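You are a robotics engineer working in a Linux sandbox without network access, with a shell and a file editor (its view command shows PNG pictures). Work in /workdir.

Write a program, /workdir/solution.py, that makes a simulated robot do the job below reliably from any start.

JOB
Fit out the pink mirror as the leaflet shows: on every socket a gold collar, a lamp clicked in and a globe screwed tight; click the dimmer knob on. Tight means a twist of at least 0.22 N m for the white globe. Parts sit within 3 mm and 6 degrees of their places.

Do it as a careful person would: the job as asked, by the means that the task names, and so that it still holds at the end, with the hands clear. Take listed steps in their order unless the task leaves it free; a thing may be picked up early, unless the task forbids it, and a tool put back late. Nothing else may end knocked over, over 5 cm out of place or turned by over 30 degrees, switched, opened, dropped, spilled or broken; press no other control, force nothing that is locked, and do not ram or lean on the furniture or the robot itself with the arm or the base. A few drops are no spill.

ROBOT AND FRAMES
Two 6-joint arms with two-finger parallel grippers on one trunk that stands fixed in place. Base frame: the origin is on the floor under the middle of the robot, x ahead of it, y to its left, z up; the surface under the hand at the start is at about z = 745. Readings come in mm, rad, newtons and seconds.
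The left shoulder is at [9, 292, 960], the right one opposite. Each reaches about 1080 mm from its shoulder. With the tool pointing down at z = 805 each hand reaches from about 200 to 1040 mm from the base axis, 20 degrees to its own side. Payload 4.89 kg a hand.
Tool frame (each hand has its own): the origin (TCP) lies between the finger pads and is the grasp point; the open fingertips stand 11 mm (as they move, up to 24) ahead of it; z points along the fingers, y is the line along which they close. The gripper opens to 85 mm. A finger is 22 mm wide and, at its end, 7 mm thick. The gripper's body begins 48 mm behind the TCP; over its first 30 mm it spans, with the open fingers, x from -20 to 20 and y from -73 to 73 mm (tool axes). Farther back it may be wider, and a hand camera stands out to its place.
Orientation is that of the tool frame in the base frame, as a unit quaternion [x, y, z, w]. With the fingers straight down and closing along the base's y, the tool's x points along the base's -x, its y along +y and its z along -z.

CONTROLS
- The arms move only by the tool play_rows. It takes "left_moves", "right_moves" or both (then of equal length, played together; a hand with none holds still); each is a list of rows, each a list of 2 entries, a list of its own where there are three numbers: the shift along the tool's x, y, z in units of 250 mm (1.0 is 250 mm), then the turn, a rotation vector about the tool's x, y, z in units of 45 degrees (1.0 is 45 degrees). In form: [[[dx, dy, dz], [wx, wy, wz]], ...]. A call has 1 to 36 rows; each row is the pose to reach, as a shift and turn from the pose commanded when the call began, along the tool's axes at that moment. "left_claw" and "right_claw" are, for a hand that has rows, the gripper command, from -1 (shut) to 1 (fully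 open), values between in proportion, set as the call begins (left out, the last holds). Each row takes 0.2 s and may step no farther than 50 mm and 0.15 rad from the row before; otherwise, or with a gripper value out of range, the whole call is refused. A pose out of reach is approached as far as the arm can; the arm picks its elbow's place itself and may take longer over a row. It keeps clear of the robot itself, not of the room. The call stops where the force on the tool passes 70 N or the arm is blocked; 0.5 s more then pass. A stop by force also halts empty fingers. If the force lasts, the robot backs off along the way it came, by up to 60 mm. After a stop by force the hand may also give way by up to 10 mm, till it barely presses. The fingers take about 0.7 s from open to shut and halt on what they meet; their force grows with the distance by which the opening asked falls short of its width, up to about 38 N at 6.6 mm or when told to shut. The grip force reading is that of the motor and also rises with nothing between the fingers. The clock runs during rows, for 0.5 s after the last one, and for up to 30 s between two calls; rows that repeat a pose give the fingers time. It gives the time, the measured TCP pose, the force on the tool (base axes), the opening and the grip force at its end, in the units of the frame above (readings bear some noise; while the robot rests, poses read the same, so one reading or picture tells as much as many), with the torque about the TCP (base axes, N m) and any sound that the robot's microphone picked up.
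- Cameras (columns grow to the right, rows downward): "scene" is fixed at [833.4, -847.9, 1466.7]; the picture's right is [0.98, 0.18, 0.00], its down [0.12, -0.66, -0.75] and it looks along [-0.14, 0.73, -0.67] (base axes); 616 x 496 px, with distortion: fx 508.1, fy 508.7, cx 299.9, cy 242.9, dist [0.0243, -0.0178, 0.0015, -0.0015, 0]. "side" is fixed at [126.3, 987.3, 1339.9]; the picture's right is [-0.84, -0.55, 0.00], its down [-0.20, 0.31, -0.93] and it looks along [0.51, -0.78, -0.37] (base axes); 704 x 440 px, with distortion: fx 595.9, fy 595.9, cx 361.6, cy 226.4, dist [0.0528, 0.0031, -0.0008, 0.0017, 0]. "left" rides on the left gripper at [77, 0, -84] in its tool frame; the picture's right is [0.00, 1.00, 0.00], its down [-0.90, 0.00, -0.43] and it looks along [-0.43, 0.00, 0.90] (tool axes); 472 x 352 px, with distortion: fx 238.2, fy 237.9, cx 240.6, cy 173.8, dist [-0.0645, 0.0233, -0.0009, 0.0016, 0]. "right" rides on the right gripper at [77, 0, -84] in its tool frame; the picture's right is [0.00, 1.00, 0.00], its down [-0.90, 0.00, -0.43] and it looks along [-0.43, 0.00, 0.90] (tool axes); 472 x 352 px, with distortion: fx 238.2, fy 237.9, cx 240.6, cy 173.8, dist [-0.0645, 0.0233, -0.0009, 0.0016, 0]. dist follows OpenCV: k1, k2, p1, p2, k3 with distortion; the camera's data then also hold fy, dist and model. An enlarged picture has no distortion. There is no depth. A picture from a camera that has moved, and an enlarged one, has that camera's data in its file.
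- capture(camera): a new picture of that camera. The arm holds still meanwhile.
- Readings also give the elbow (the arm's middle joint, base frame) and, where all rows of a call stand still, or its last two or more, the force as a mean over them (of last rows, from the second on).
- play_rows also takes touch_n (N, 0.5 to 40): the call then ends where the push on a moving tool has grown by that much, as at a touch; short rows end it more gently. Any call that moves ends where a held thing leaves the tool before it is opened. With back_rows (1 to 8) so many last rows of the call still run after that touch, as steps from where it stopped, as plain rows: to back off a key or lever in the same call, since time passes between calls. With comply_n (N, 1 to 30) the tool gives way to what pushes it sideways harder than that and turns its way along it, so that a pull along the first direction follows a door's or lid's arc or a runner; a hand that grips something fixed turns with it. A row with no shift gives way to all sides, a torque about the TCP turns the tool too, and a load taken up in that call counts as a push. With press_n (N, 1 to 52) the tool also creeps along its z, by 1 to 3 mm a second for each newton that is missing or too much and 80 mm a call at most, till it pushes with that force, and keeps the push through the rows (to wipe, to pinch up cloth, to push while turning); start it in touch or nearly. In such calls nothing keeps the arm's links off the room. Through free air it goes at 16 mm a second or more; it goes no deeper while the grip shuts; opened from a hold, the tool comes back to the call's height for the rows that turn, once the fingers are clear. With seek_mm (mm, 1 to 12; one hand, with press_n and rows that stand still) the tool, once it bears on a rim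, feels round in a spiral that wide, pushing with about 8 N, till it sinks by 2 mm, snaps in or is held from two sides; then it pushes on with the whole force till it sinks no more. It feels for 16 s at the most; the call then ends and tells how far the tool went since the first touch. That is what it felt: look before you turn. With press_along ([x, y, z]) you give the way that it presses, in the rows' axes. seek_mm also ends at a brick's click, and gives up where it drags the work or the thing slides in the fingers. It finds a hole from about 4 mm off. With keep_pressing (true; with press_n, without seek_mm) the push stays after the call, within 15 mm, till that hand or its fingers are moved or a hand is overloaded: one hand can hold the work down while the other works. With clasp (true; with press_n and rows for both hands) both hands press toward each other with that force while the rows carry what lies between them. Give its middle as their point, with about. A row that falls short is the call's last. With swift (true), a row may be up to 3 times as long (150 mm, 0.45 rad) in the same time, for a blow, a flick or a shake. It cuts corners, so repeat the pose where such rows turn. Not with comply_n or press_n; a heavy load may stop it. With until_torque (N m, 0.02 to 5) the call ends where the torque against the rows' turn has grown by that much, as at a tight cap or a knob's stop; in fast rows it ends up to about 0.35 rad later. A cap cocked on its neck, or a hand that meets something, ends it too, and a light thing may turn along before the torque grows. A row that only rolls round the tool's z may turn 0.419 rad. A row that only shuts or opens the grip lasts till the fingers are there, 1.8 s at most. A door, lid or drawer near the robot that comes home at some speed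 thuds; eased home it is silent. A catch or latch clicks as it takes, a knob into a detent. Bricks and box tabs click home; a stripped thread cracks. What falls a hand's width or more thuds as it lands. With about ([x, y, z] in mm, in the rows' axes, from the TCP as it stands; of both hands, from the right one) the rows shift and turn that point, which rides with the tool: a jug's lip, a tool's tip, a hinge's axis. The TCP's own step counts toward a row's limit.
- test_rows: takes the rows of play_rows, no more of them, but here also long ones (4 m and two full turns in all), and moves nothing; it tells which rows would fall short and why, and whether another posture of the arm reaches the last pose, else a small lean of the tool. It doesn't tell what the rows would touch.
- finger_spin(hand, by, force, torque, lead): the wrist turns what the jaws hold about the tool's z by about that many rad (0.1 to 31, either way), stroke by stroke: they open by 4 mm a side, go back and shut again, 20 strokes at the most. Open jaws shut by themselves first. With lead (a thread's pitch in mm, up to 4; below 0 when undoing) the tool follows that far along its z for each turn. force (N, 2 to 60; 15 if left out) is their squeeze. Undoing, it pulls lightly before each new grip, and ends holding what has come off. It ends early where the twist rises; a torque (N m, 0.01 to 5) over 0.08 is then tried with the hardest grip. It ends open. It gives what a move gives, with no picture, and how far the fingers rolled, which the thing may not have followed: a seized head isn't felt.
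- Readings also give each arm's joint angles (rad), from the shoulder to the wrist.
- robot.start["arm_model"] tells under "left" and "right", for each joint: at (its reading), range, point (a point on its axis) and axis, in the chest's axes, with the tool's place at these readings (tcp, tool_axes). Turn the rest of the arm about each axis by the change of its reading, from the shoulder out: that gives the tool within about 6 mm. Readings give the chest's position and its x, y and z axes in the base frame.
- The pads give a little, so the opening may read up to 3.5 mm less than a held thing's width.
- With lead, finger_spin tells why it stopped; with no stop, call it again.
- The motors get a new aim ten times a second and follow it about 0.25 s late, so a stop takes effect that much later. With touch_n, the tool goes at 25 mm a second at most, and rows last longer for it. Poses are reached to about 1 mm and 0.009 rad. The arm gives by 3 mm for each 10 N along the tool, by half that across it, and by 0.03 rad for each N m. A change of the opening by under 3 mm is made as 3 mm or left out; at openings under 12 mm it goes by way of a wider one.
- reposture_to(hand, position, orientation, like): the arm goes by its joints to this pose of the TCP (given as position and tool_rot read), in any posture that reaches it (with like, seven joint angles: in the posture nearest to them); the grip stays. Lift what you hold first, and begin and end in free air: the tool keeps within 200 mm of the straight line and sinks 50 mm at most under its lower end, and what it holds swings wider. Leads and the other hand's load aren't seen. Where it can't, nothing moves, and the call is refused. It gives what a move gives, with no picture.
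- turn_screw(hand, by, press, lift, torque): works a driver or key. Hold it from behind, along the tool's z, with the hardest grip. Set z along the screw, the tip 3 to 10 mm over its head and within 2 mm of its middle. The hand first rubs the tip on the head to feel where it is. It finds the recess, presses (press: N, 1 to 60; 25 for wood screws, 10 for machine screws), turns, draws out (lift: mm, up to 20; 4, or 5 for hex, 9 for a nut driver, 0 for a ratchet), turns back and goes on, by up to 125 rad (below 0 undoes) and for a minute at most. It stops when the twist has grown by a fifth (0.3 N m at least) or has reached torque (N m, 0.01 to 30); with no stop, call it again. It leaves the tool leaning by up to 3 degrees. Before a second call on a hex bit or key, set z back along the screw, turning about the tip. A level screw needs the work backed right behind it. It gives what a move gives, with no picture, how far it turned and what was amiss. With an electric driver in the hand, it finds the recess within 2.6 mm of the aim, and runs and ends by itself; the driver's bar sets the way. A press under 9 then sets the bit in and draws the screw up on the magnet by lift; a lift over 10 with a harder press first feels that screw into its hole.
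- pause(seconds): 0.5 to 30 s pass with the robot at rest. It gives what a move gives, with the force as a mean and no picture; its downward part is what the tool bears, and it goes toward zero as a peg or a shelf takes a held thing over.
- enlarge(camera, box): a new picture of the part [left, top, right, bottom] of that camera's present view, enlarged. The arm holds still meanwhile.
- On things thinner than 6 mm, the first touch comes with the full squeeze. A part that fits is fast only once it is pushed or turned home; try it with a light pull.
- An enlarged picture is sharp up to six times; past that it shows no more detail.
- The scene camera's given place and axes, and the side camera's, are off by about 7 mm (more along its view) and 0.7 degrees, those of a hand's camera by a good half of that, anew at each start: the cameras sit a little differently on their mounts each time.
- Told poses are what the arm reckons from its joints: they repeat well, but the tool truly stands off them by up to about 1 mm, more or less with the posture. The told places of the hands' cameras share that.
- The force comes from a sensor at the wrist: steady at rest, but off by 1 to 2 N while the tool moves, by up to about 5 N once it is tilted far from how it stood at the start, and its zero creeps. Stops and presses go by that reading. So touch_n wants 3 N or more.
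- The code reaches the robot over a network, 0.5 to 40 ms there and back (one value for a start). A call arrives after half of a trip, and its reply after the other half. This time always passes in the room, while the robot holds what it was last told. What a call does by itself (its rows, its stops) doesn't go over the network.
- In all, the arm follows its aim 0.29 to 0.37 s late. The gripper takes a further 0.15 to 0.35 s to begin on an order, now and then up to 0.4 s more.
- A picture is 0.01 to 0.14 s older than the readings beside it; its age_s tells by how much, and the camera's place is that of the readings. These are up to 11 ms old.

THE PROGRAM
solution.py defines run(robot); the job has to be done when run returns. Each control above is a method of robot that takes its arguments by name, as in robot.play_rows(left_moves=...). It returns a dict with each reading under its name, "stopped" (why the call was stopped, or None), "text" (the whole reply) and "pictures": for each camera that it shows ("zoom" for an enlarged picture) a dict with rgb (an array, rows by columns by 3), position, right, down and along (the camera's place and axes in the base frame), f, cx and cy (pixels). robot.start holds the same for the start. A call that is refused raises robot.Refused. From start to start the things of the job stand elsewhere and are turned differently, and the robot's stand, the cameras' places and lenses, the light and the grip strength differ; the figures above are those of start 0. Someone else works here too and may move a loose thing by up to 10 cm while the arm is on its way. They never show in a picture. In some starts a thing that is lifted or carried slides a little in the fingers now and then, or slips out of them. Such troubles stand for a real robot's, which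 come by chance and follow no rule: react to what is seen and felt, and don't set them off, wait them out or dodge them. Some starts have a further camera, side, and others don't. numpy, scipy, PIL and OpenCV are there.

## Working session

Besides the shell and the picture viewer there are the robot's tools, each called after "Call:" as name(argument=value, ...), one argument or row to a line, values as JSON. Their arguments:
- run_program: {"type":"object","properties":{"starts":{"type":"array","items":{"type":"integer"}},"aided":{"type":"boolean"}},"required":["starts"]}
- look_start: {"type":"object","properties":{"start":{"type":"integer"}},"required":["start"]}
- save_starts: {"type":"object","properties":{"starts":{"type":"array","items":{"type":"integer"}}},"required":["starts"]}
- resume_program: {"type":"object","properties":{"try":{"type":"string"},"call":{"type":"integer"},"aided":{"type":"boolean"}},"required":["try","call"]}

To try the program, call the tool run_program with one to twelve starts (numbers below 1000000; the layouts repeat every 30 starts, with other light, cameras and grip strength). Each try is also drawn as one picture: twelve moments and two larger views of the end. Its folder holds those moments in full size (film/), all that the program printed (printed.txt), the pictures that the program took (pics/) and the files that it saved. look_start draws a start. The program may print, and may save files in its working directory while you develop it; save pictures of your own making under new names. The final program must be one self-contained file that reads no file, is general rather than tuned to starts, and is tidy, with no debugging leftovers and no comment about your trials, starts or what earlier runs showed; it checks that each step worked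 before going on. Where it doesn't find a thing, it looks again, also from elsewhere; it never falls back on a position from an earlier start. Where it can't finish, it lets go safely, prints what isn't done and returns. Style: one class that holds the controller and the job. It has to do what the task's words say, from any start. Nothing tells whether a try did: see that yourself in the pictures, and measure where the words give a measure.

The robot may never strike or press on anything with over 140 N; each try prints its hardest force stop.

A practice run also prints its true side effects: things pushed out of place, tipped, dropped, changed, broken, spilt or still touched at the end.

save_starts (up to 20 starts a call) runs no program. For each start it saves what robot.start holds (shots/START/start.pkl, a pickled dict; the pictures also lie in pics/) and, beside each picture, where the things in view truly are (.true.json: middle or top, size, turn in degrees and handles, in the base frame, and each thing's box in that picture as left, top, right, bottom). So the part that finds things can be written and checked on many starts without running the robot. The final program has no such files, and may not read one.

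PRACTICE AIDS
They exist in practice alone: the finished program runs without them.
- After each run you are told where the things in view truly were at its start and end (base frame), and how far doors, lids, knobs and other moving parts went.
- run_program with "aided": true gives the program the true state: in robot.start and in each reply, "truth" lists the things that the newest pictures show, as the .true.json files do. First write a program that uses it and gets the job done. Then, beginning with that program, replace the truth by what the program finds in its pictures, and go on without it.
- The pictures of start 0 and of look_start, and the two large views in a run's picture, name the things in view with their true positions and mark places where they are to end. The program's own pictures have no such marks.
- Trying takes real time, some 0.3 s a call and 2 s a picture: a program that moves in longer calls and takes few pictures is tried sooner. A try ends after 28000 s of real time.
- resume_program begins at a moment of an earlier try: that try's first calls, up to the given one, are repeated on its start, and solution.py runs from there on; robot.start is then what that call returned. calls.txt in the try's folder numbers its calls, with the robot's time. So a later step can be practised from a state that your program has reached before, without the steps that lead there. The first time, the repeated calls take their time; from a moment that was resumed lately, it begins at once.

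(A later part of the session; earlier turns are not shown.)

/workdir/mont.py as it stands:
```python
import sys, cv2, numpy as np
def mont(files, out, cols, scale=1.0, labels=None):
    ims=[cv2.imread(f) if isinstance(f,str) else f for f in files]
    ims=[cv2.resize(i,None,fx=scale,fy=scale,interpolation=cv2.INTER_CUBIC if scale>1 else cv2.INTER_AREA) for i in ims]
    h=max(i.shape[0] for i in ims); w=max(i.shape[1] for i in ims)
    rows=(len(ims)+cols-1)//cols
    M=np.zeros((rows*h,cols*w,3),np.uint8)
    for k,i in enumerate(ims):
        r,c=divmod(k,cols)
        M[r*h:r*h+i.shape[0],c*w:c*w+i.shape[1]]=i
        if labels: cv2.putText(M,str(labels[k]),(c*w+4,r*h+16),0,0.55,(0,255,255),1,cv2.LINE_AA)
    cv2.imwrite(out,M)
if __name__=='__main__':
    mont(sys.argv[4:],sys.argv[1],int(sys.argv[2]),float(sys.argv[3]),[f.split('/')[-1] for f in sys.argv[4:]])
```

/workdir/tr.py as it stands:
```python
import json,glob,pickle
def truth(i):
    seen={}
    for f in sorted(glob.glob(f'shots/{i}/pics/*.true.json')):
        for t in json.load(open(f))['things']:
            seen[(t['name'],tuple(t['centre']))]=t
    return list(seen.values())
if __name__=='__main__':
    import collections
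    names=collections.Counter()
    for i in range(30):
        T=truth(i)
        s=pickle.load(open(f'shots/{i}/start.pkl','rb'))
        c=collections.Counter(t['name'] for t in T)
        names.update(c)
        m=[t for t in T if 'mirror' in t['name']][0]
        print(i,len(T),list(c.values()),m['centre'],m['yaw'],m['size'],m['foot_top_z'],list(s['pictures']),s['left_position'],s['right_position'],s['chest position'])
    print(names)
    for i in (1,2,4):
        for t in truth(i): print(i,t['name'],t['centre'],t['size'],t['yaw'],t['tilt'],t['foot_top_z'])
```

```bash
cd /workdir; cat t_all.py t_show.py dv.py; ls runs; ls runs/013_start0 | head -30
```

```text
"""replay all stock records of runs; list finds clustered"""
import sys,glob; sys.path.insert(0,'/workdir')
from dv import *
def recs(run):
    if os.path.exists(f'runs/{run}/data.pkl'):
        D=pickle.load(open(f'runs/{run}/data.pkl','rb')); j=job(D)
        for n,r in enumerate(D['rec']): yield n,j,views(j,r),r['centre'],r['half']
    else:
        j=MirrorFitter(Record(start=pickle.load(open('shots/0/start.pkl','rb'))))
        for n in sorted(int(os.path.basename(f)[:-4]) for f in glob.glob(f'runs/{run}/dbg/*.pkl')):
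            if pickle.load(open(f'runs/{run}/dbg/{n}.pkl','rb'))['who']!='stock': continue
            d=load(run,n)
            for k in('level','mat','mirror','fitted'): setattr(j,k,d[k])
            yield n,j,d['V'],d['centre'],d['half']
if __name__=='__main__':
  out=[]
  for run in sys.argv[1:]:
    t0=time.time(); c=0
    for n,j,V,centre,half in recs(run):
        j.things=[]; j.take_stock(V,centre,half); c+=1
        for t in j.things:
            v=max(V,key=lambda v:shows(v,t.core+circle(20,0,6)).sum()); im=v.picture['rgb'][:,:,::-1].copy(); draw(im,v,t.kind,t); u=project(v,t.core).astype(int); h=int(40*v.focus/np.linalg.norm(v.eye-t.core))
            crop=cv2.resize(np.pad(im,((h,h),(h,h),(0,0)))[u[1]:u[1]+2*h,u[0]:u[0]+2*h],(110,110),interpolation=cv2.INTER_CUBIC)
            out.append((t.kind,len(V),t.quality,t.closure,run,n,t.core,np.degrees(angle(t.R[:,2],UP)),crop))
    print(run,c,(time.time()-t0)/c)
  pickle.dump(out,open('/tmp/all.pkl','wb'))
import pickle,sys,cv2,numpy as np
from mont import mont
out=pickle.load(open('/tmp/all.pkl','rb')); ims=[]
for kind in sys.argv[2:]:
    L=sorted([o for o in out if o[0]==kind],key=lambda o:o[3]); print(kind,len(L),np.percentile([o[3] for o in L],[10,50,90]).round(2))
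    L=L[:int(sys.argv[1])]
    for o in L:
        im=o[8].copy(); cv2.putText(im,'%d q%d c%d'%(o[1],o[2]*100,o[3]*100),(2,12),0,.42,(0,255,0),1,cv2.LINE_AA); cv2.putText(im,'%s.%d t%d'%(o[4][1:3],o[5],o[7]),(2,106),0,.4,(0,255,0),1,cv2.LINE_AA); ims.append(im)
    while len(ims)%16: ims.append(np.zeros((110,110,3),np.uint8))
mont(ims,'v/a.png',16,1)
"""dv.py run n1 n2 ... : montage of debug fits"""
import sys; sys.path.insert(0,'/workdir')
from t_det import *
import sol_t
def load(run,n):
    d=pickle.load(open(f'/workdir/runs/{run}/dbg/{n}.pkl','rb')); V=[]
    for v in d['views']:
        V.append(develop(Record(eye=v['eye'],axes=v['axes'],focus=v['focus'],centre=v['centre'],picture=dict(rgb=cv2.imdecode(v['jpg'],1))),v['white']))
    d['V']=V; return d
def shape_of(n): return SHAPES.get(n) or getattr(sol_t,n)
def pics(d,n,r=None):
    out=[]
    for v in d['V']:
        im=v.picture['rgb'][:,:,::-1].copy()
        if d['who']=='stock':
            for t in d['things']: draw(im,v,t.kind,t)
        else: draw(im,v,'x',r or d['r'],shape_of(d['name']))
        cv2.putText(im,f"{n} {d['who']}",(4,16),0,.55,(0,255,255),1,cv2.LINE_AA); out.append(im)
    return out
if __name__=='__main__':
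    ims=[]
    for a in sys.argv[2:]:
        for n in (range(int(a.split('-')[0]),int(a.split('-')[1])+1) if '-' in a else [int(a)]): ims+=pics(load(sys.argv[1],n),n)
    mont(ims,'v/a.png',min(4,len(ims)) if len(ims)<=12 else 5,1 if len(ims)<=12 else .8)
003_start0
004_start0
004_start1
004_start10
004_start11
004_start2
004_start3
004_start4
004_start5
004_start6
004_start7
004_start8
004_start9
005_start0
006_start0
007_start0
008_start0
009_start0
010_start0
011_start0
012_start1
012_start2
013_start0
calls.txt
ck
dbg
film
film.png
log.txt
pics
printed.txt
solution.py
```

```bash
cd /workdir; sed -n 262,304p src/b_work.py; cat t_det.py; cat mont.py
```

```text
        return seen.p if seen.quality > 0.3 and apart(seen.p, post.p) < 7 else None

    def hover(self, hand, place):
        """Hold the part over its place and return the middle of that place as seen from there."""
        kind = self.held[hand].kind
        for _ in range(2):
            top = self.post(place).p
            R = self.upright(hand, self.downward(hand, top))
            if kind == "globe":
                R = self.wound_back(hand, top + UP * 75, R)
            self.travel(hand, self.nearest(hand, np.r_[top[:2], self.level + TRAVEL] - R[:, 0] * 20, R), rest=2)
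            self.check_hold(hand)
            middle = self.sight(hand, kind, place)
            if middle is not None:
                return middle
            self.relocate_mirror(hand)
            if not self.serves(hand, place):
                break
        raise RuntimeError(f"the place for the {kind} was not found")

    def wound_back(self, hand, p, R):
        """R turned about the vertical as far against a right-hand thread as the wrist goes."""
        q = self.joints(hand, p, R)
        return R if q is None else spin(WRIST - q[6]) @ R

    def line_up(self, hand, place):
        """Bring the held part upright to just over its place, and return the middle of that."""
        part = self.held[hand]
        for _ in range(3):
            middle = self.hover(hand, place)
            seen, _ = self.see_held(hand, [hand], 2.5, (0.02, 0.02, 3, 300, 300, 1e6))
            now = relative(self.pose(hand), seen)
            slid = np.linalg.norm(now.p - part.p) > 2 or angle(now.R[:, 2], part.R[:, 2]) > 0.07
            part.p, part.R = now.p, now.R
            if not (slid and part.kind in ("lamp", "globe")):
                break
            self.show(hand)
        if angle(part.R[:, 2], -UP) > 0.4:
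            raise RuntimeError(f"the {part.kind} has tipped in the fingers")
        R = self.upright(hand, self.aim[hand].R)
        goal = self.tool_for(hand, np.r_[middle[:2], self.level + CLEAR[part.kind]], R)
        self.move(hand, self.nearest(hand, goal.p + UP * 8, R), goal)
        self.settle(hand, goal)
import sys,pickle,time,os; sys.path.insert(0,'/workdir')
os.system('python3 /workdir/build.py dev && cp /workdir/solution.py /tmp/sol_t.py') if 0 else None
src=''.join(open(f'/workdir/src/{p}.py').read() for p in ('a_head','b_job','b_work'))
open('/tmp/sol_t.py','w').write(src); sys.path.insert(0,'/tmp')
from sol_t import *
from mont import mont
from tr import truth
np.set_printoptions(precision=1,suppress=True,linewidth=200)
COL=dict(collar=(0,0,255),lamp=(255,0,255),globe=(0,0,255),knob=(0,255,0),holder=(255,255,0))
def draw(im,v,kind,t,shape=None):
    L,_,s=outline(shape or SHAPES[kind],(t.R.T@(v.eye-t.p))[None])[:3]
    for u in project(v,L[s>0]@t.R.T+t.p): cv2.circle(im,tuple((u*16).astype(int)),10,COL.get(kind,(0,0,255)),-1,cv2.LINE_AA,4)
    u=project(v,t.p).astype(int); cv2.putText(im,'%d'%(t.quality*100),tuple(u+[8,-8]),0,.55,(0,255,255),1,cv2.LINE_AA)
def job(D):
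    j=MirrorFitter(Record(start=D['start']))
    for k in('arms','level','mat','mirror'): setattr(j,k,D[k])
    return j
def views(j,r): return [develop(place_camera(p,j.arms[r['hand']].mount),j.arms[r['hand']].white) for p in r['pics']]
if __name__=='__main__':
    D=pickle.load(open(f'runs/{sys.argv[1]}/data.pkl','rb')); j=job(D); ims=[]
    a,b=map(int,sys.argv[2:4])
    for r in D['rec'][a:b]:
        V=views(j,r); j.things=[]; t0=time.time(); j.take_stock(V,r['centre'],r['half']); im=V[0].picture['rgb'][:,:,::-1].copy(); print('%.1f'%(time.time()-t0),end=' ')
        for t in j.things: draw(im,V[0],t.kind,t)
        ims.append(im)
    mont(ims,'v/a.png',4,1)
import sys, cv2, numpy as np
def mont(files, out, cols, scale=1.0, labels=None):
    ims=[cv2.imread(f) if isinstance(f,str) else f for f in files]
    ims=[cv2.resize(i,None,fx=scale,fy=scale,interpolation=cv2.INTER_CUBIC if scale>1 else cv2.INTER_AREA) for i in ims]
    h=max(i.shape[0] for i in ims); w=max(i.shape[1] for i in ims)
    rows=(len(ims)+cols-1)//cols
    M=np.zeros((rows*h,cols*w,3),np.uint8)
    for k,i in enumerate(ims):
        r,c=divmod(k,cols)
        M[r*h:r*h+i.shape[0],c*w:c*w+i.shape[1]]=i
        if labels: cv2.putText(M,str(labels[k]),(c*w+4,r*h+16),0,0.55,(0,255,255),1,cv2.LINE_AA)
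    cv2.imwrite(out,M)
if __name__=='__main__':
    mont(sys.argv[4:],sys.argv[1],int(sys.argv[2]),float(sys.argv[3]),[f.split('/')[-1] for f in sys.argv[4:]])
```

```bash
cd /workdir; python3 t_show.py 32 collar lamp holder; grep -n '^@' runs/013_start0/log.txt | head -80
```

```text
collar 55 [0.88 0.96 0.99]
lamp 63 [0.73 0.82 0.9 ]
holder 53 [0.78 0.86 0.92]
11:@t26 r34 cal left [-1.1  2.   0.6] [0.2 0.5 0.3] 753.7 [755.5 -40.2 753.7] 0.24866206007025168
20:@t49 r67 cal right [ 4.5 -1.6 -0.1] [ 0.1  0.  -0.1] 753.4000000000001 [754.8 -39.8 753.4] 0.4890502249018415
46:@t85 r115 fit_one collar vacant [0, 1] known 6 ck 85.2
50:@t91 r123 pick collar [805.8 232.7 760.6] tilt 0 left fit cost -0.3 lean 0 open 54 place 0
59:@t102 r136 held left [ 0.1  0.  23.5] axis [ -0.5  -0.2 -57.3] blade 165
60:@t102 r136 install left 0 ck 102.3
68:@t109 r145 held left [-1.6 -0.5 25.8] axis [  0.9   0.3 -57.3] blade 165
69:@t109 r145 middle [832.9  74.9 803.4] off [ 1.1 -1.   0. ]
77:@t113 r152 DONE
78:@t113 r152 fit_one collar vacant [1] known 5 ck 113.2
82:@t118 r158 pick collar [918.6 239.7 759.4] tilt 0 left fit cost -0.3 lean 0 open 54 place None
91:@t128 r170 held left [-0.4 -0.  25. ] axis [ -0.3   0.3 -57.3] blade 165
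97:@t137 r182 fit_one collar vacant [1] known 5 ck 137.4
102:@t147 r192 pick collar [570.5 241.1 749.8] tilt 0 right fit cost 1.2 lean 0 open 54 place 1
111:@t158 r202 held right [ 0.7 -0.  25.5] axis [  0.1   0.3 -57.3] blade -150
112:@t158 r202 install right 1 ck 158.2
119:@t165 r213 held right [-0.  -0.1 25.5] axis [  0.7   0.4 -57.3] blade -155
120:@t165 r213 middle [ 833.7 -155.3  803.4] off [-0.1 -1.1  0. ]
128:@t170 r219 DONE
129:@t170 r219 fit_one lamp vacant [0, 1] known 6 ck 169.6
134:@t178 r228 pick lamp [859.2 278.3 760.4] tilt 92 left pass cost 0.1 lean 0 open 28 place 1
143:@t190 r240 held left [-0.4  0.  18.6] axis [-57.3  -0.4   1.5] blade -25
155:@t206 r265 held right [ 0.1 -2.2 36.4] axis [  2.4   0.9 -57.2] blade -101
156:@t206 r265 install right 1 ck 206.2
165:@t217 r277 held right [ 0.2 -1.3 36.4] axis [  2.5   1.3 -57.2] blade -101
166:@t217 r277 middle [ 833.7 -155.3  803.4] off [-0.1 -1.1  0. ]
173:@t225 r292 DONE
174:@t225 r292 fit_one lamp vacant [0] known 5 ck 224.8
178:@t229 r298 pick lamp [741.5 262.  761. ] tilt 92 left shift cost 0.0 lean 0 open 28 place None
188:@t246 r312 held left [-19.8   0.1  17.4] axis [57.3 -0.4  1.7] blade -129
194:@t255 r322 fit_one lamp vacant [0] known 5 ck 255.0
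199:@t265 r332 pick lamp [570.5 259.3 751.1] tilt 91 right pass cost 2.5 lean 0 open 28 place 0
208:@t278 r346 held right [-0.4  0.  19.9] axis [-56.4 -10.    0.4] blade -14
219:@t293 r368 TROUBLE the lamp is not seen in the left hand
228:@t307 r387 fit_one lamp vacant [0] known 5 ck 306.6
232:@t311 r391 pick lamp [569.1  18.4 770.8] tilt 0 left fit cost -0.3 lean 0 open 26 place 0
241:@t321 r402 held left [ 0.1 -0.1 37.5] axis [ -0.2   0.4 -57.3] blade 135
245:@t328 r413 TROUBLE the lamp is not seen in the left hand
254:@t342 r432 fit_one lamp vacant [0] known 5 ck 341.5
258:@t346 r437 TROUBLE the lamp is no longer there
261:@t348 r439 fit_one lamp vacant [0] known 5 ck 347.8
266:@t357 r448 pick lamp [540.8  54.3 750.8] tilt 91 right pass cost 1.8 lean 0 open 28 place 0
275:@t369 r460 held right [ 0.1  0.  19.3] axis [-57.3  -0.2   0.9] blade 14
287:@t383 r482 held left [ 0.8  1.1 37.8] axis [ -1.1  -0.5 -57.3] blade 2
288:@t383 r482 install left 0 ck 383.0
297:@t394 r500 held left [-0.3 -0.4 37.8] axis [ -0.7   0.2 -57.3] blade -4
298:@t394 r500 middle [832.9  74.5 803.4] off [ 1.  -1.3  0. ]
305:@t402 r517 DONE
306:@t402 r517 fit_one globe vacant [0, 1] known 14 ck 402.5
311:@t413 r529 TROUBLE the globe is no longer there
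312:@t413 r529 fit_one globe vacant [0, 1] known 13 ck 413.0
316:@t418 r536 pick globe [ 775.8 -240.2  784.3] tilt 0 right fit cost -0.3 lean 0 open 57 place 1
325:@t429 r549 held right [ 0.3  0.  40.1] axis [ -0.3  -0.  -57.3] blade -165
326:@t429 r549 install right 1 ck 429.2
332:@t436 r560 TROUBLE the right hand fell short of its goal
338:@t447 r576 fit_one globe vacant [0, 1] known 13 ck 447.2
342:@t453 r583 pick globe [ 876.2 -469.   766.1] tilt 81 right pass cost 1.0 lean 12 open 57 place 0
351:@t467 r598 held right [31.  -0.   6.9] axis [-57.2   0.    3.2] blade 25
363:@t487 r628 held left [-0.1 -1.3 41.1] axis [ -0.2   3.9 -57.2] blade 76
364:@t487 r628 install left 0 ck 486.9
372:@t498 r647 held left [ 0.4 -1.8 40.9] axis [ -0.4   4.3 -57.1] blade 70
373:@t498 r647 middle [832.9  74.7 803.4] off [ 1.1 -1.1  0. ]
427:@t576 r799 DONE
428:@t576 r799 fit_one globe vacant [1] known 12 ck 576.1
433:@t585 r809 pick globe [ 572.8 -160.1  775.4] tilt 0 right fit cost -0.3 lean 0 open 57 place 1
441:@t595 r819 held right [ 0.1 -0.1 40.5] axis [  0.2   0.3 -57.3] blade -150
442:@t595 r819 install right 1 ck 595.1
447:@t601 r830 TROUBLE the right hand fell short of its goal
453:@t612 r844 fit_one globe vacant [1] known 12 ck 612.3
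457:@t617 r850 pick globe [ 572.2 -161.5  775.4] tilt 0 right fit cost -0.3 lean 0 open 57 place 1
466:@t628 r862 held right [-0.  -0.3 40.1] axis [  0.2   0.5 -57.3] blade -150
467:@t628 r862 install right 1 ck 627.5
472:@t633 r872 TROUBLE the right hand fell short of its goal
478:@t644 r887 fit_one globe vacant [1] known 12 ck 644.5
482:@t649 r891 pick globe [ 571.7 -159.6  775.3] tilt 0 right fit cost -0.3 lean 0 open 57 place 1
491:@t659 r900 held right [ 0.3  0.1 40.4] axis [ -0.3  -0.2 -57.3] blade -150
492:@t659 r900 install right 1 ck 659.4
497:@t665 r908 TROUBLE the right hand fell short of its goal
503:@t676 r921 fit_one globe vacant [1] known 12 ck 676.2
507:@t680 r926 pick globe [ 571.7 -161.8  775. ] tilt 0 right fit cost -0.3 lean 0 open 57 place 1
```

View /workdir/v/a.png

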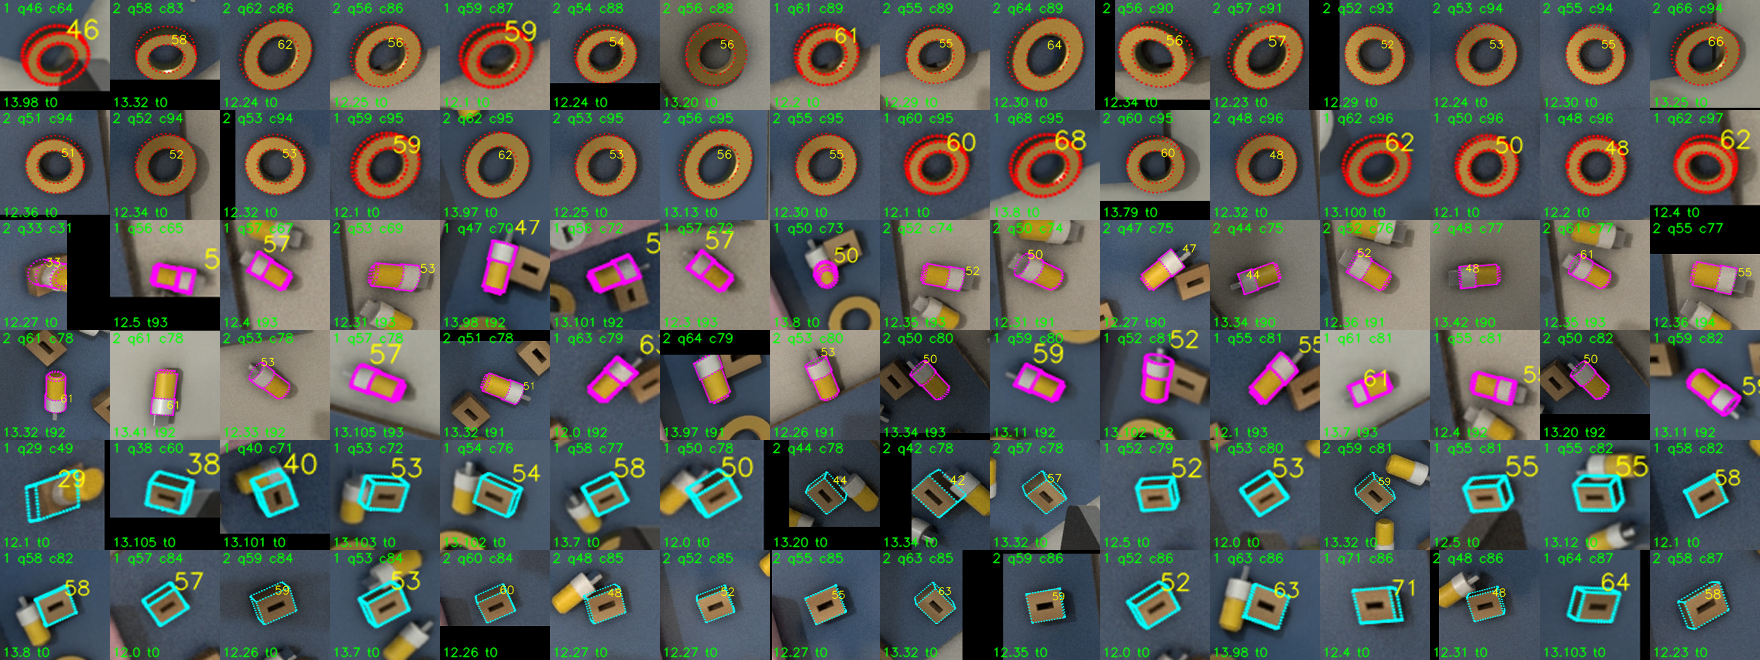

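```bash
cd /workdir; sed -n 129,173p runs/013_start0/log.txt | cut -c1-260; sed -n 363,427p runs/013_start0/log.txt | cut -c1-260
```

```text
@t170 r219 fit_one lamp vacant [0, 1] known 6 ck 169.6
  #136 t173.5 r2.8 park<travel r n14  p[381.8, -500.8, 960.1] F[0.6, 0.3, 0.6] T-0.02 w53.2/0 q-0.42  
  #137 t176.9 r3.4 travel<look_down l n14 claw=1.0 p[874.4, 229.9, 913.9] F[0.0, 0.2, 0.0] T0.0 w85.1/0 q-0.11  
  #139 t178.5 r1.3 travel<look_down l n4 claw=1.0 p[891.3, 318.7, 914.9] F[0.2, 0.4, 0.2] T0.0 w85.1/0 q-0.21  
  STOCK25 c[918 333 760] 0 q0.67; l[859 278 760] 92 q0.62
@t178 r228 pick lamp [859.2 278.3 760.4] tilt 92 left pass cost 0.1 lean 0 open 28 place 1
  #141 t182.1 r2.8 travel<pick l n13 claw=-0.34 p[849.8, 263.1, 826.4] F[0.0, -0.1, 0.8] T0.0 w28.3/0 q1.05  
  FIT26 pick lamp q0.68 d[0.2 0.1 0. ] tilt0.4
  #143 t183.3 r1.0 settle<pick l n3  p[849.8, 263.1, 826.5] F[0.0, 0.1, 0.6] T0.02 w28.3/0 q1.05  
  #144 t184.3 r1.2 settle<pick l n2  p[849.8, 263.2, 826.6] F[-0.3, 0.0, 0.7] T0.0 w28.3/0 q1.05  
  #145 t185.3 r0.9 settle<pick l n2  p[849.9, 262.0, 827.9] F[0.0, 0.5, 0.2] T0.0 w28.3/0 q1.05  
  #146 t187.9 r1.9 feel<pick l n10 touch_n=5 p[850.6, 262.3, 779.6] F[0.5, 0.3, 0.9] T0.01 w28.3/0 q1.06  
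  #147 t189.3 r1.7 set_grip<close_on l n1 claw=-1.0 p[850.6, 262.3, 779.5] F[0.5, 0.3, 0.9] T0.01 w14.8/38 q1.06  
  #148 t190.3 r1.4 pick<pick l n1  p[850.2, 262.4, 824.5] F[-0.1, -0.2, 0.6] T-0.01 w14.8/38 q1.06  
@t190 r240 held left [-0.4  0.  18.6] axis [-57.3  -0.4   1.5] blade -25
  #149 t195.3 r5.7 travel<hand_over l n22  p[579.0, 13.8, 899.9] F[0.3, 3.0, 2.7] T-0.04 w14.8/38 q-1.30  
  #150 t198.5 r5.1 hand_over r n13 claw=-0.29 p[579.2, -66.6, 952.3] F[2.1, 0.3, -0.5] T0.19 w30.0/0 q0.12  
  FIT27 see_held lamp q0.36 d[-0.5 -1.4  0.7] tilt2.4
  #153 t200.1 r2.2 settle<hand_over r n4  p[579.8, -27.9, 914.2] F[2.3, 0.3, -0.3] T0.23 w30.0/0 q0.20  
  #154 t201.1 r1.6 settle<hand_over r n2  p[579.9, -28.0, 914.2] F[2.2, 0.3, -0.3] T0.22 w30.0/0 q0.20  
  #155 t202.1 r1.5 settle<hand_over r n2  p[580.3, -27.0, 914.3] F[2.2, 0.0, -0.8] T0.21 w30.0/0 q0.22  
  #156 t203.2 r1.8 set_grip<close_on r n1 claw=-1.0 p[580.3, -26.8, 914.5] F[2.6, 0.6, 0.0] T0.23 w13.2/38 q0.22  
  #157 t204.4 r1.7 set_grip<hand_over l n1 claw=-0.18 p[579.4, 13.1, 899.3] F[0.5, 2.7, 2.8] T-0.06 w35.3/0 q-1.30  
  #158 t206.2 r2.3 hand_over l n3 claw=1.0 p[579.2, 35.1, 920.7] F[0.4, 2.3, 1.9] T-0.06 w84.8/0 q-1.35  
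  FIT28 see_held lamp q0.27 d[ 0.6 -1.3 -0.6] tilt2.9
  FIT29 gauge BLADED_LAMP q0.29 d[-0.1  0.   0. ] tilt0.1
@t206 r265 held right [ 0.1 -2.2 36.4] axis [  2.4   0.9 -57.2] blade -101
@t206 r265 install right 1 ck 206.2
  #161 t209.8 r4.5 park<travel l n14  p[378.3, 499.3, 958.6] F[0.1, 0.5, 0.2] T0.0 w84.8/0 q-0.42  
  #162 t212.2 r2.5 travel<hover r n9  p[853.4, -157.8, 908.8] F[-0.1, 0.6, 1.1] T0.0 w13.2/37 q0.33  
  FIT30 sight SOCKET q0.60 d[-0.1 -1.1  0. ] tilt0.0
  FIT31 see_held lamp q0.37 d[ 0.   0.9 -0.1] tilt0.4
  #165 t213.5 r1.3 line_up<line_up r n3  p[835.8, -155.3, 851.1] F[0.5, 0.4, 1.8] T0.04 w13.2/38 q0.34  
  #166 t214.7 r1.3 settle<line_up r n3  p[835.8, -155.3, 851.3] F[0.5, 0.3, 1.7] T0.04 w13.2/37 q0.34  
  #167 t215.7 r1.0 settle<line_up r n2  p[835.4, -155.3, 850.3] F[0.3, 0.8, 1.5] T0.02 w13.2/38 q0.34  
  #168 t216.7 r1.1 settle<line_up r n2  p[835.5, -155.6, 851.3] F[0.5, 0.6, 0.8] T0.01 w13.2/38 q0.35  
@t217 r277 held right [ 0.2 -1.3 36.4] axis [  2.5   1.3 -57.2] blade -101
@t217 r277 middle [ 833.7 -155.3  803.4] off [-0.1 -1.1  0. ]
  short 11.5
  #169 t218.1 r3.1 feel<click_in r n7 touch_n=5 p[835.7, -156.0, 847.9] F[0.8, 0.2, 1.7] T0.0 w13.2/38 q0.35 stopped in row 4 (right hand): the force on the tool changed by as much as was asked; the commanded pose now l 
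  #170 t221.1 r6.8 press<click_in r n12 press_n=25 p[835.9, -156.1, 839.0] F[-4.9, -3.6, 22.0] T0.02 w13.2/38 q0.35  ['heard: snap']
  #171 t221.9 r1.6 press<click_in r n1  p[835.9, -156.1, 839.0] F[-2.4, -2.8, 10.7] T0.03 w13.2/38 q0.35  
  #172 t223.7 r2.7 set_grip<let_go r n1 claw=-0.25 p[835.8, -156.1, 839.0] F[0.4, 0.1, 1.3] T0.01 w31.9/0 q0.35  
  #173 t224.8 r0.8 let_go<click_in r n2  p[837.3, -156.6, 879.0] F[0.5, 0.4, 1.0] T0.0 w31.9/0 q0.34  
@t225 r292 DONE
@t487 r628 held left [-0.1 -1.3 41.1] axis [ -0.2   3.9 -57.2] blade 76
@t487 r628 install left 0 ck 486.9
  #345 t490.4 r5.7 park<travel r n14  p[380.9, -499.7, 959.6] F[-0.1, 0.3, 1.4] T0.01 w85.1/0 q-0.42  
  #346 t495.2 r7.5 travel<hover l n21  p[814.0, 84.8, 909.2] F[0.0, 0.3, 0.4] T0.0 w42.3/37 q2.85  
  FIT58 sight lamp q0.57 d[ 1.1 -1.1  0. ] tilt0.0
  FIT59 see_held globe q0.69 d[ 0.7  0.3 -0. ] tilt0.4
  #349 t496.3 r1.5 line_up<line_up l n2  p[833.2, 75.7, 876.1] F[0.0, 0.6, 1.2] T0.01 w42.3/38 q2.86  
  #350 t497.5 r1.6 settle<line_up l n3  p[833.2, 75.7, 876.3] F[0.1, 0.5, 1.1] T0.01 w42.3/38 q2.86  
  #351 t498.5 r1.4 settle<line_up l n2  p[833.4, 75.8, 876.4] F[-0.2, 0.3, 0.6] T0.0 w42.3/37 q2.87  
@t498 r647 held left [ 0.4 -1.8 40.9] axis [ -0.4   4.3 -57.1] blade 70
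@t498 r647 middle [832.9  74.7 803.4] off [ 1.1 -1.1  0. ]
  short 42.7
  #352 t501.0 r4.7 feel<screw_on l n9 touch_n=5 p[833.3, 75.9, 839.0] F[-0.2, 0.0, 1.8] T0.0 w42.3/38 q2.87 stopped in row 9 (left hand): the force on the tool changed by as much as was asked; the commanded pose now li 
  short 5.3
  short 5.3
  #353 t505.8 r14.9 roll<stroke l n21 until_torque=0.12 p[833.2, 74.2, 838.3] F[1.1, 3.1, 0.5] T0.0 w42.3/37 q-0.12  
  #354 t510.2 r13.6 roll<stroke l n19 until_torque=0.12 p[832.9, 75.7, 837.2] F[-0.4, 0.9, 0.9] T0.04 w42.3/38 q-2.91  
  #355 t511.4 r1.9 set_grip<regrip l n1 claw=0.29 p[832.9, 75.7, 837.3] F[-0.6, 0.6, 1.0] T0.01 w55.2/0 q-2.91  
  #356 t512.3 r0.9 regrip<screw_tight l n1  p[832.3, 74.1, 836.3] F[-0.4, -0.5, 0.3] T0.01 w55.2/0 q-2.88  
  #357 t514.3 r2.1 roll<regrip l n7  p[832.8, 74.3, 835.9] F[-0.2, -0.2, 0.5] T0.01 w55.2/0 q-0.18  
  #358 t516.3 r2.1 roll<regrip l n7  p[832.9, 73.9, 837.0] F[-0.1, -0.7, 0.0] T-0.01 w55.2/0 q2.52  
  #359 t517.1 r0.8 roll<regrip l n1  p[832.9, 74.0, 836.7] F[-0.6, -0.8, -0.1] T0.01 w55.2/0 q2.91  
  #360 t518.4 r2.2 set_grip<regrip l n1 claw=-0.09 p[833.2, 75.0, 837.3] F[-1.1, 1.7, 3.1] T0.0 w44.0/22 q2.90  
  #361 t521.1 r6.1 roll<stroke l n10 until_torque=0.12 p[833.2, 74.7, 836.2] F[-0.1, 0.7, 2.5] T0.04 w43.7/22 q0.00  
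  #362 t523.7 r5.7 roll<stroke l n10 until_torque=0.12 p[833.0, 75.0, 835.0] F[0.1, 0.2, 3.7] T0.05 w43.7/22 q-2.90  
  #363 t524.9 r1.9 set_grip<regrip l n1 claw=0.29 p[832.8, 74.7, 834.3] F[-0.2, 0.2, 0.4] T0.01 w55.2/0 q-2.90  
  #364 t525.7 r0.5 regrip<screw_tight l n1  p[832.8, 74.9, 835.5] F[-0.2, 0.1, 0.2] T0.01 w55.2/0 q-2.90  
  #365 t527.7 r1.5 roll<regrip l n7  p[832.8, 74.7, 835.4] F[-0.1, -0.4, 0.1] T0.01 w55.2/0 q-0.19  
  #366 t529.7 r1.3 roll<regrip l n7  p[832.7, 75.0, 835.0] F[0.0, -0.2, 0.2] T0.0 w55.2/0 q2.52  
  #367 t530.5 r0.5 roll<regrip l n1  p[832.7, 75.0, 835.1] F[0.3, -0.1, 0.3] T0.0 w55.2/0 q2.90  
  #368 t532.5 r2.7 set_grip<regrip l n1 claw=-0.09 p[832.8, 75.1, 835.3] F[-0.6, 2.7, 0.7] T-0.01 w44.5/23 q2.90  
  #369 t535.5 r6.1 roll<stroke l n10 until_torque=0.12 p[833.6, 74.5, 834.5] F[4.1, 0.5, 0.0] T0.05 w44.5/23 q0.01  
  #370 t538.1 r7.6 roll<stroke l n10 until_torque=0.12 p[832.7, 75.0, 833.4] F[-0.2, 0.4, 0.3] T0.0 w44.5/22 q-2.90  
  #371 t539.5 r1.6 set_grip<regrip l n1 claw=0.29 p[832.7, 75.0, 833.4] F[-0.3, -0.2, 0.0] T0.01 w55.2/0 q-2.90  
  #372 t540.3 r0.7 regrip<screw_tight l n1  p[832.9, 73.9, 833.2] F[-0.1, -0.1, 0.3] T0.01 w55.2/0 q-2.90  
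  #373 t542.3 r1.7 roll<regrip l n7  p[833.2, 74.1, 833.5] F[-0.3, -0.4, 0.4] T0.01 w55.2/0 q-0.19  
  #374 t544.3 r1.8 roll<regrip l n7  p[833.8, 74.4, 833.2] F[-0.7, -0.4, 0.2] T0.01 w55.2/0 q2.52  
  #375 t545.1 r0.8 roll<regrip l n1  p[833.5, 74.0, 833.3] F[-0.2, -0.5, 0.1] T0.0 w55.2/0 q2.91  
  #376 t547.1 r3.8 set_grip<regrip l n1 claw=-0.09 p[833.8, 74.7, 833.7] F[3.7, 0.5, -0.2] T0.04 w44.5/23 q2.90  
  #377 t549.0 r5.0 roll<stroke l n10 until_torque=0.12 p[832.9, 74.3, 833.0] F[-0.5, -0.5, 0.0] T-0.04 w44.5/22 q1.30 stopped in row 8 (left hand): the torque grew by the amount asked; the commanded pose is now the measured one 
  #378 t550.3 r3.2 roll<tighten l n3  p[832.9, 74.4, 833.0] F[-0.8, -0.7, 0.5] T0.08 w44.5/22 q1.25  
  #379 t551.5 r3.1 roll<tighten l n3  p[832.8, 74.4, 833.0] F[-0.2, -0.5, -0.2] T0.1 w44.5/22 q1.20  
  #380 t552.7 r3.1 roll<tighten l n3  p[832.8, 74.4, 833.0] F[-0.2, -0.4, 0.2] T0.12 w44.5/22 q1.16  
  #381 t553.9 r2.7 roll<tighten l n3  p[832.8, 74.4, 832.9] F[-0.3, -0.7, 0.1] T0.18 w44.5/22 q1.10  
  #382 t555.1 r2.9 roll<tighten l n3  p[832.7, 74.4, 832.9] F[0.4, -0.4, -0.4] T0.14 w44.0/21 q1.05  
  #383 t556.3 r2.2 roll<tighten l n3  p[832.7, 74.4, 833.0] F[-0.1, -0.2, -0.7] T0.11 w43.7/19 q1.00  
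  #384 t557.5 r2.1 roll<tighten l n3  p[832.6, 74.4, 833.0] F[-0.5, -0.3, 0.6] T0.06 w43.1/18 q0.95  
  #385 t558.7 r1.6 set_grip<regrip l n1 claw=0.29 p[832.6, 74.4, 833.0] F[-0.4, -0.3, 0.4] T0.0 w54.9/0 q0.95  
  #386 t559.5 r0.5 regrip<screw_tight l n1  p[833.4, 74.5, 833.0] F[-0.4, -0.2, 0.5] T-0.01 w54.9/0 q0.95  
  #387 t561.2 r1.1 roll<regrip l n5  p[833.3, 74.4, 832.8] F[-0.3, -0.1, -0.3] T0.02 w54.9/0 q2.90  
  #388 t563.0 r3.7 set_grip<regrip l n1 claw=-0.09 p[833.5, 74.6, 833.1] F[0.0, -0.2, -0.2] T0.01 w43.7/21 q2.90  
  #389 t563.9 r2.6 roll<stroke l n10 until_torque=0.12 p[833.4, 74.5, 833.1] F[0.6, -0.4, -0.1] T-0.25 w42.3/19 q2.75 stopped in row 2 (left hand): the torque grew by the amount asked; the commanded pose is now the measured one 
  #390 t565.1 r3.3 roll<tighten l n3  p[833.4, 74.5, 833.1] F[0.8, -0.5, 0.4] T0.31 w42.3/18 q2.73  
  #391 t566.3 r3.6 roll<tighten l n3  p[833.4, 74.5, 833.1] F[0.0, -1.0, 0.0] T0.39 w42.3/18 q2.69  
  #392 t567.3 r2.5 tighten<screw_tight r n0 seconds=0.5 p[381.1, -500.7, 959.5] F[0.4, 0.6, 1.8] T0.0 w85.1/0 q-0.42  
  #393 t568.5 r3.3 roll<tighten l n3  p[833.4, 74.5, 833.0] F[-0.9, -0.5, 1.0] T0.38 w42.8/19 q2.67  
  #394 t569.5 r2.5 tighten<screw_tight r n0 seconds=0.5 p[381.1, -500.7, 959.5] F[0.1, 0.6, 1.6] T-0.01 w85.1/0 q-0.42  
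  #395 t570.7 r3.0 roll<tighten l n3  p[833.4, 74.5, 833.0] F[-0.2, -0.6, 0.5] T0.45 w42.8/20 q2.64  
  #396 t571.7 r2.6 tighten<screw_tight r n0 seconds=0.5 p[381.1, -500.7, 959.5] F[0.3, 0.4, 1.4] T0.0 w85.1/0 q-0.42  
  #397 t572.9 r3.2 roll<tighten l n3  p[833.4, 74.5, 833.0] F[0.4, -0.8, 0.1] T0.53 w42.8/19 q2.61  
  #398 t574.0 r3.2 tighten<screw_tight r n0 seconds=0.5 p[381.1, -500.7, 959.5] F[-0.1, 0.6, 1.7] T0.0 w85.1/0 q-0.42  
  #399 t575.1 r2.1 set_grip<let_go l n1 claw=0.31 p[833.4, 74.5, 833.0] F[-0.4, 0.0, 0.3] T0.01 w55.7/0 q2.60  
  #400 t576.1 r1.1 let_go<screw_tight l n2  p[833.3, 74.3, 878.8] F[0.3, -0.2, 0.0] T0.01 w55.7/0 q2.60  
  FIT60 is_on globe q0.81 d[ 0.  -0.3  0. ] tilt0.0
@t576 r799 DONE
```

```bash
cd /workdir; grep -n 'see_held\|gauge\|TROUBLE' runs/013_start0/log.txt | cut -c1-150; cat runs/013_start0/printed.txt | tail -30; sed -n 390,394p runs/013_start0/calls.txt | cut -c1-200
```

```text
63:  FIT16 see_held collar q0.54 d[ 1.4 -1.2 -2.4] tilt1.4
115:  FIT23 see_held collar q0.53 d[0.7 0.1 0. ] tilt0.6
146:  FIT27 see_held lamp q0.36 d[-0.5 -1.4  0.7] tilt2.4
153:  FIT28 see_held lamp q0.27 d[ 0.6 -1.3 -0.6] tilt2.9
154:  FIT29 gauge BLADED_LAMP q0.29 d[-0.1  0.   0. ] tilt0.1
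160:  FIT31 see_held lamp q0.37 d[ 0.   0.9 -0.1] tilt0.4
211:  FIT36 see_held lamp q0.54 d[ 0.6 -2.   0. ] tilt10.4
218:  FIT37 see_held lamp q0.17 d[ 0.1 -0.6 -0.4] tilt2.2
219:@t293 r368 TROUBLE the lamp is not seen in the left hand
244:  FIT40 see_held lamp q0.22 d[ 0.2 -0.3 -1.4] tilt1.0
245:@t328 r413 TROUBLE the lamp is not seen in the left hand
258:@t346 r437 TROUBLE the lamp is no longer there
278:  FIT44 see_held lamp q0.55 d[ 0.7 -1.5  0.4] tilt1.7
285:  FIT45 see_held lamp q0.28 d[-0.7  0.7 -0.5] tilt1.3
286:  FIT46 gauge BLADED_LAMP q0.25 d[ 0.1  0.1 -0. ] tilt0.2
292:  FIT48 see_held lamp q0.41 d[-1.5 -1.1 -0.1] tilt0.7
311:@t413 r529 TROUBLE the globe is no longer there
330:  FIT53 see_held globe q0.55 d[ 1.  -0.4 -0.2] tilt0.7
332:@t436 r560 TROUBLE the right hand fell short of its goal
355:  FIT56 see_held globe q0.38 d[ 1.   2.  -1.6] tilt3.2
362:  FIT57 see_held globe q0.39 d[ 0.1 -1.2  0.3] tilt4.0
368:  FIT59 see_held globe q0.69 d[ 0.7  0.3 -0. ] tilt0.4
445:  FIT64 see_held globe q0.52 d[ 1.8 -0.4 -0.2] tilt0.6
447:@t601 r830 TROUBLE the right hand fell short of its goal
470:  FIT68 see_held globe q0.56 d[ 1.1 -0.3 -0.2] tilt0.5
472:@t633 r872 TROUBLE the right hand fell short of its goal
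495:  FIT72 see_held globe q0.62 d[ 1.  -0.5 -0.2] tilt0.6
497:@t665 r908 TROUBLE the right hand fell short of its goal
520:  FIT76 see_held globe q0.65 d[ 1.1 -0.1 -0.1] tilt0.5
522:@t697 r946 TROUBLE the right hand fell short of its goal
537:@t723 r975 TROUBLE the globe is not where it was
545:@t734 r986 TROUBLE the globe is no longer there
585:  FIT84 see_held globe q0.38 d[-0.2 -0.1 -1. ] tilt1.9
592:  FIT85 see_held globe q0.32 d[ 0.1 -0.2 -0.6] tilt0.3
598:  FIT87 see_held globe q0.54 d[ 1.4 -2.  -0.2] tilt1.0
601:  FIT88 see_held globe q0.35 d[ 1.1 -1.5 -1.3] tilt1.0
606:  FIT90 see_held globe q0.49 d[ 1.6 -1.4 -0.2] tilt1.1
609:  FIT91 see_held globe q0.37 d[ 1.1 -1.4 -1.1] tilt1.0
614:  FIT93 see_held globe q0.54 d[ 1.5 -1.9 -0.2] tilt0.9
617:  FIT94 see_held globe q0.32 d[ 0.8 -1.5 -1.7] tilt1.1
682:@t922 r1264 TROUBLE the globe is not tight
692:@t936 r1276 TROUBLE the knob is no longer there
699:@t942 r1284 TROUBLE the knob is no longer there
748:  FIT113 see_held knob q0.47 d[ 3.   1.3 -0. ] tilt0.5
Trying again: the lamp is not seen in the left hand
Trying again: the lamp is not seen in the left hand
Trying again: the lamp is no longer there
Trying again: the globe is no longer there
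Trying again: the right hand fell short of its goal
Trying again: the right hand fell short of its goal
Trying again: the right hand fell short of its goal
Trying again: the right hand fell short of its goal
Trying again: the right hand fell short of its goal
Trying again: the globe is not where it was
Trying again: the globe is no longer there
Trying again: the globe is not tight
Trying again: the knob is no longer there
Trying again: the knob is no longer there
{'collar': {0, 1}, 'lamp': {0, 1}, 'globe': {0, 1}, 'knob': {6}} {1} 1036.1 1404.6880626678467
390 565.1 s play_rows
391 566.3 s play_rows
392 567.3 s pause
393 568.5 s play_rows
394 569.5 s pause
```

```bash
cd /workdir; python3 dv.py 013_start0 27 29 36 37 40 44 46 56 57 85 31 48 59 87 16 113
```

```text
(no output)
```

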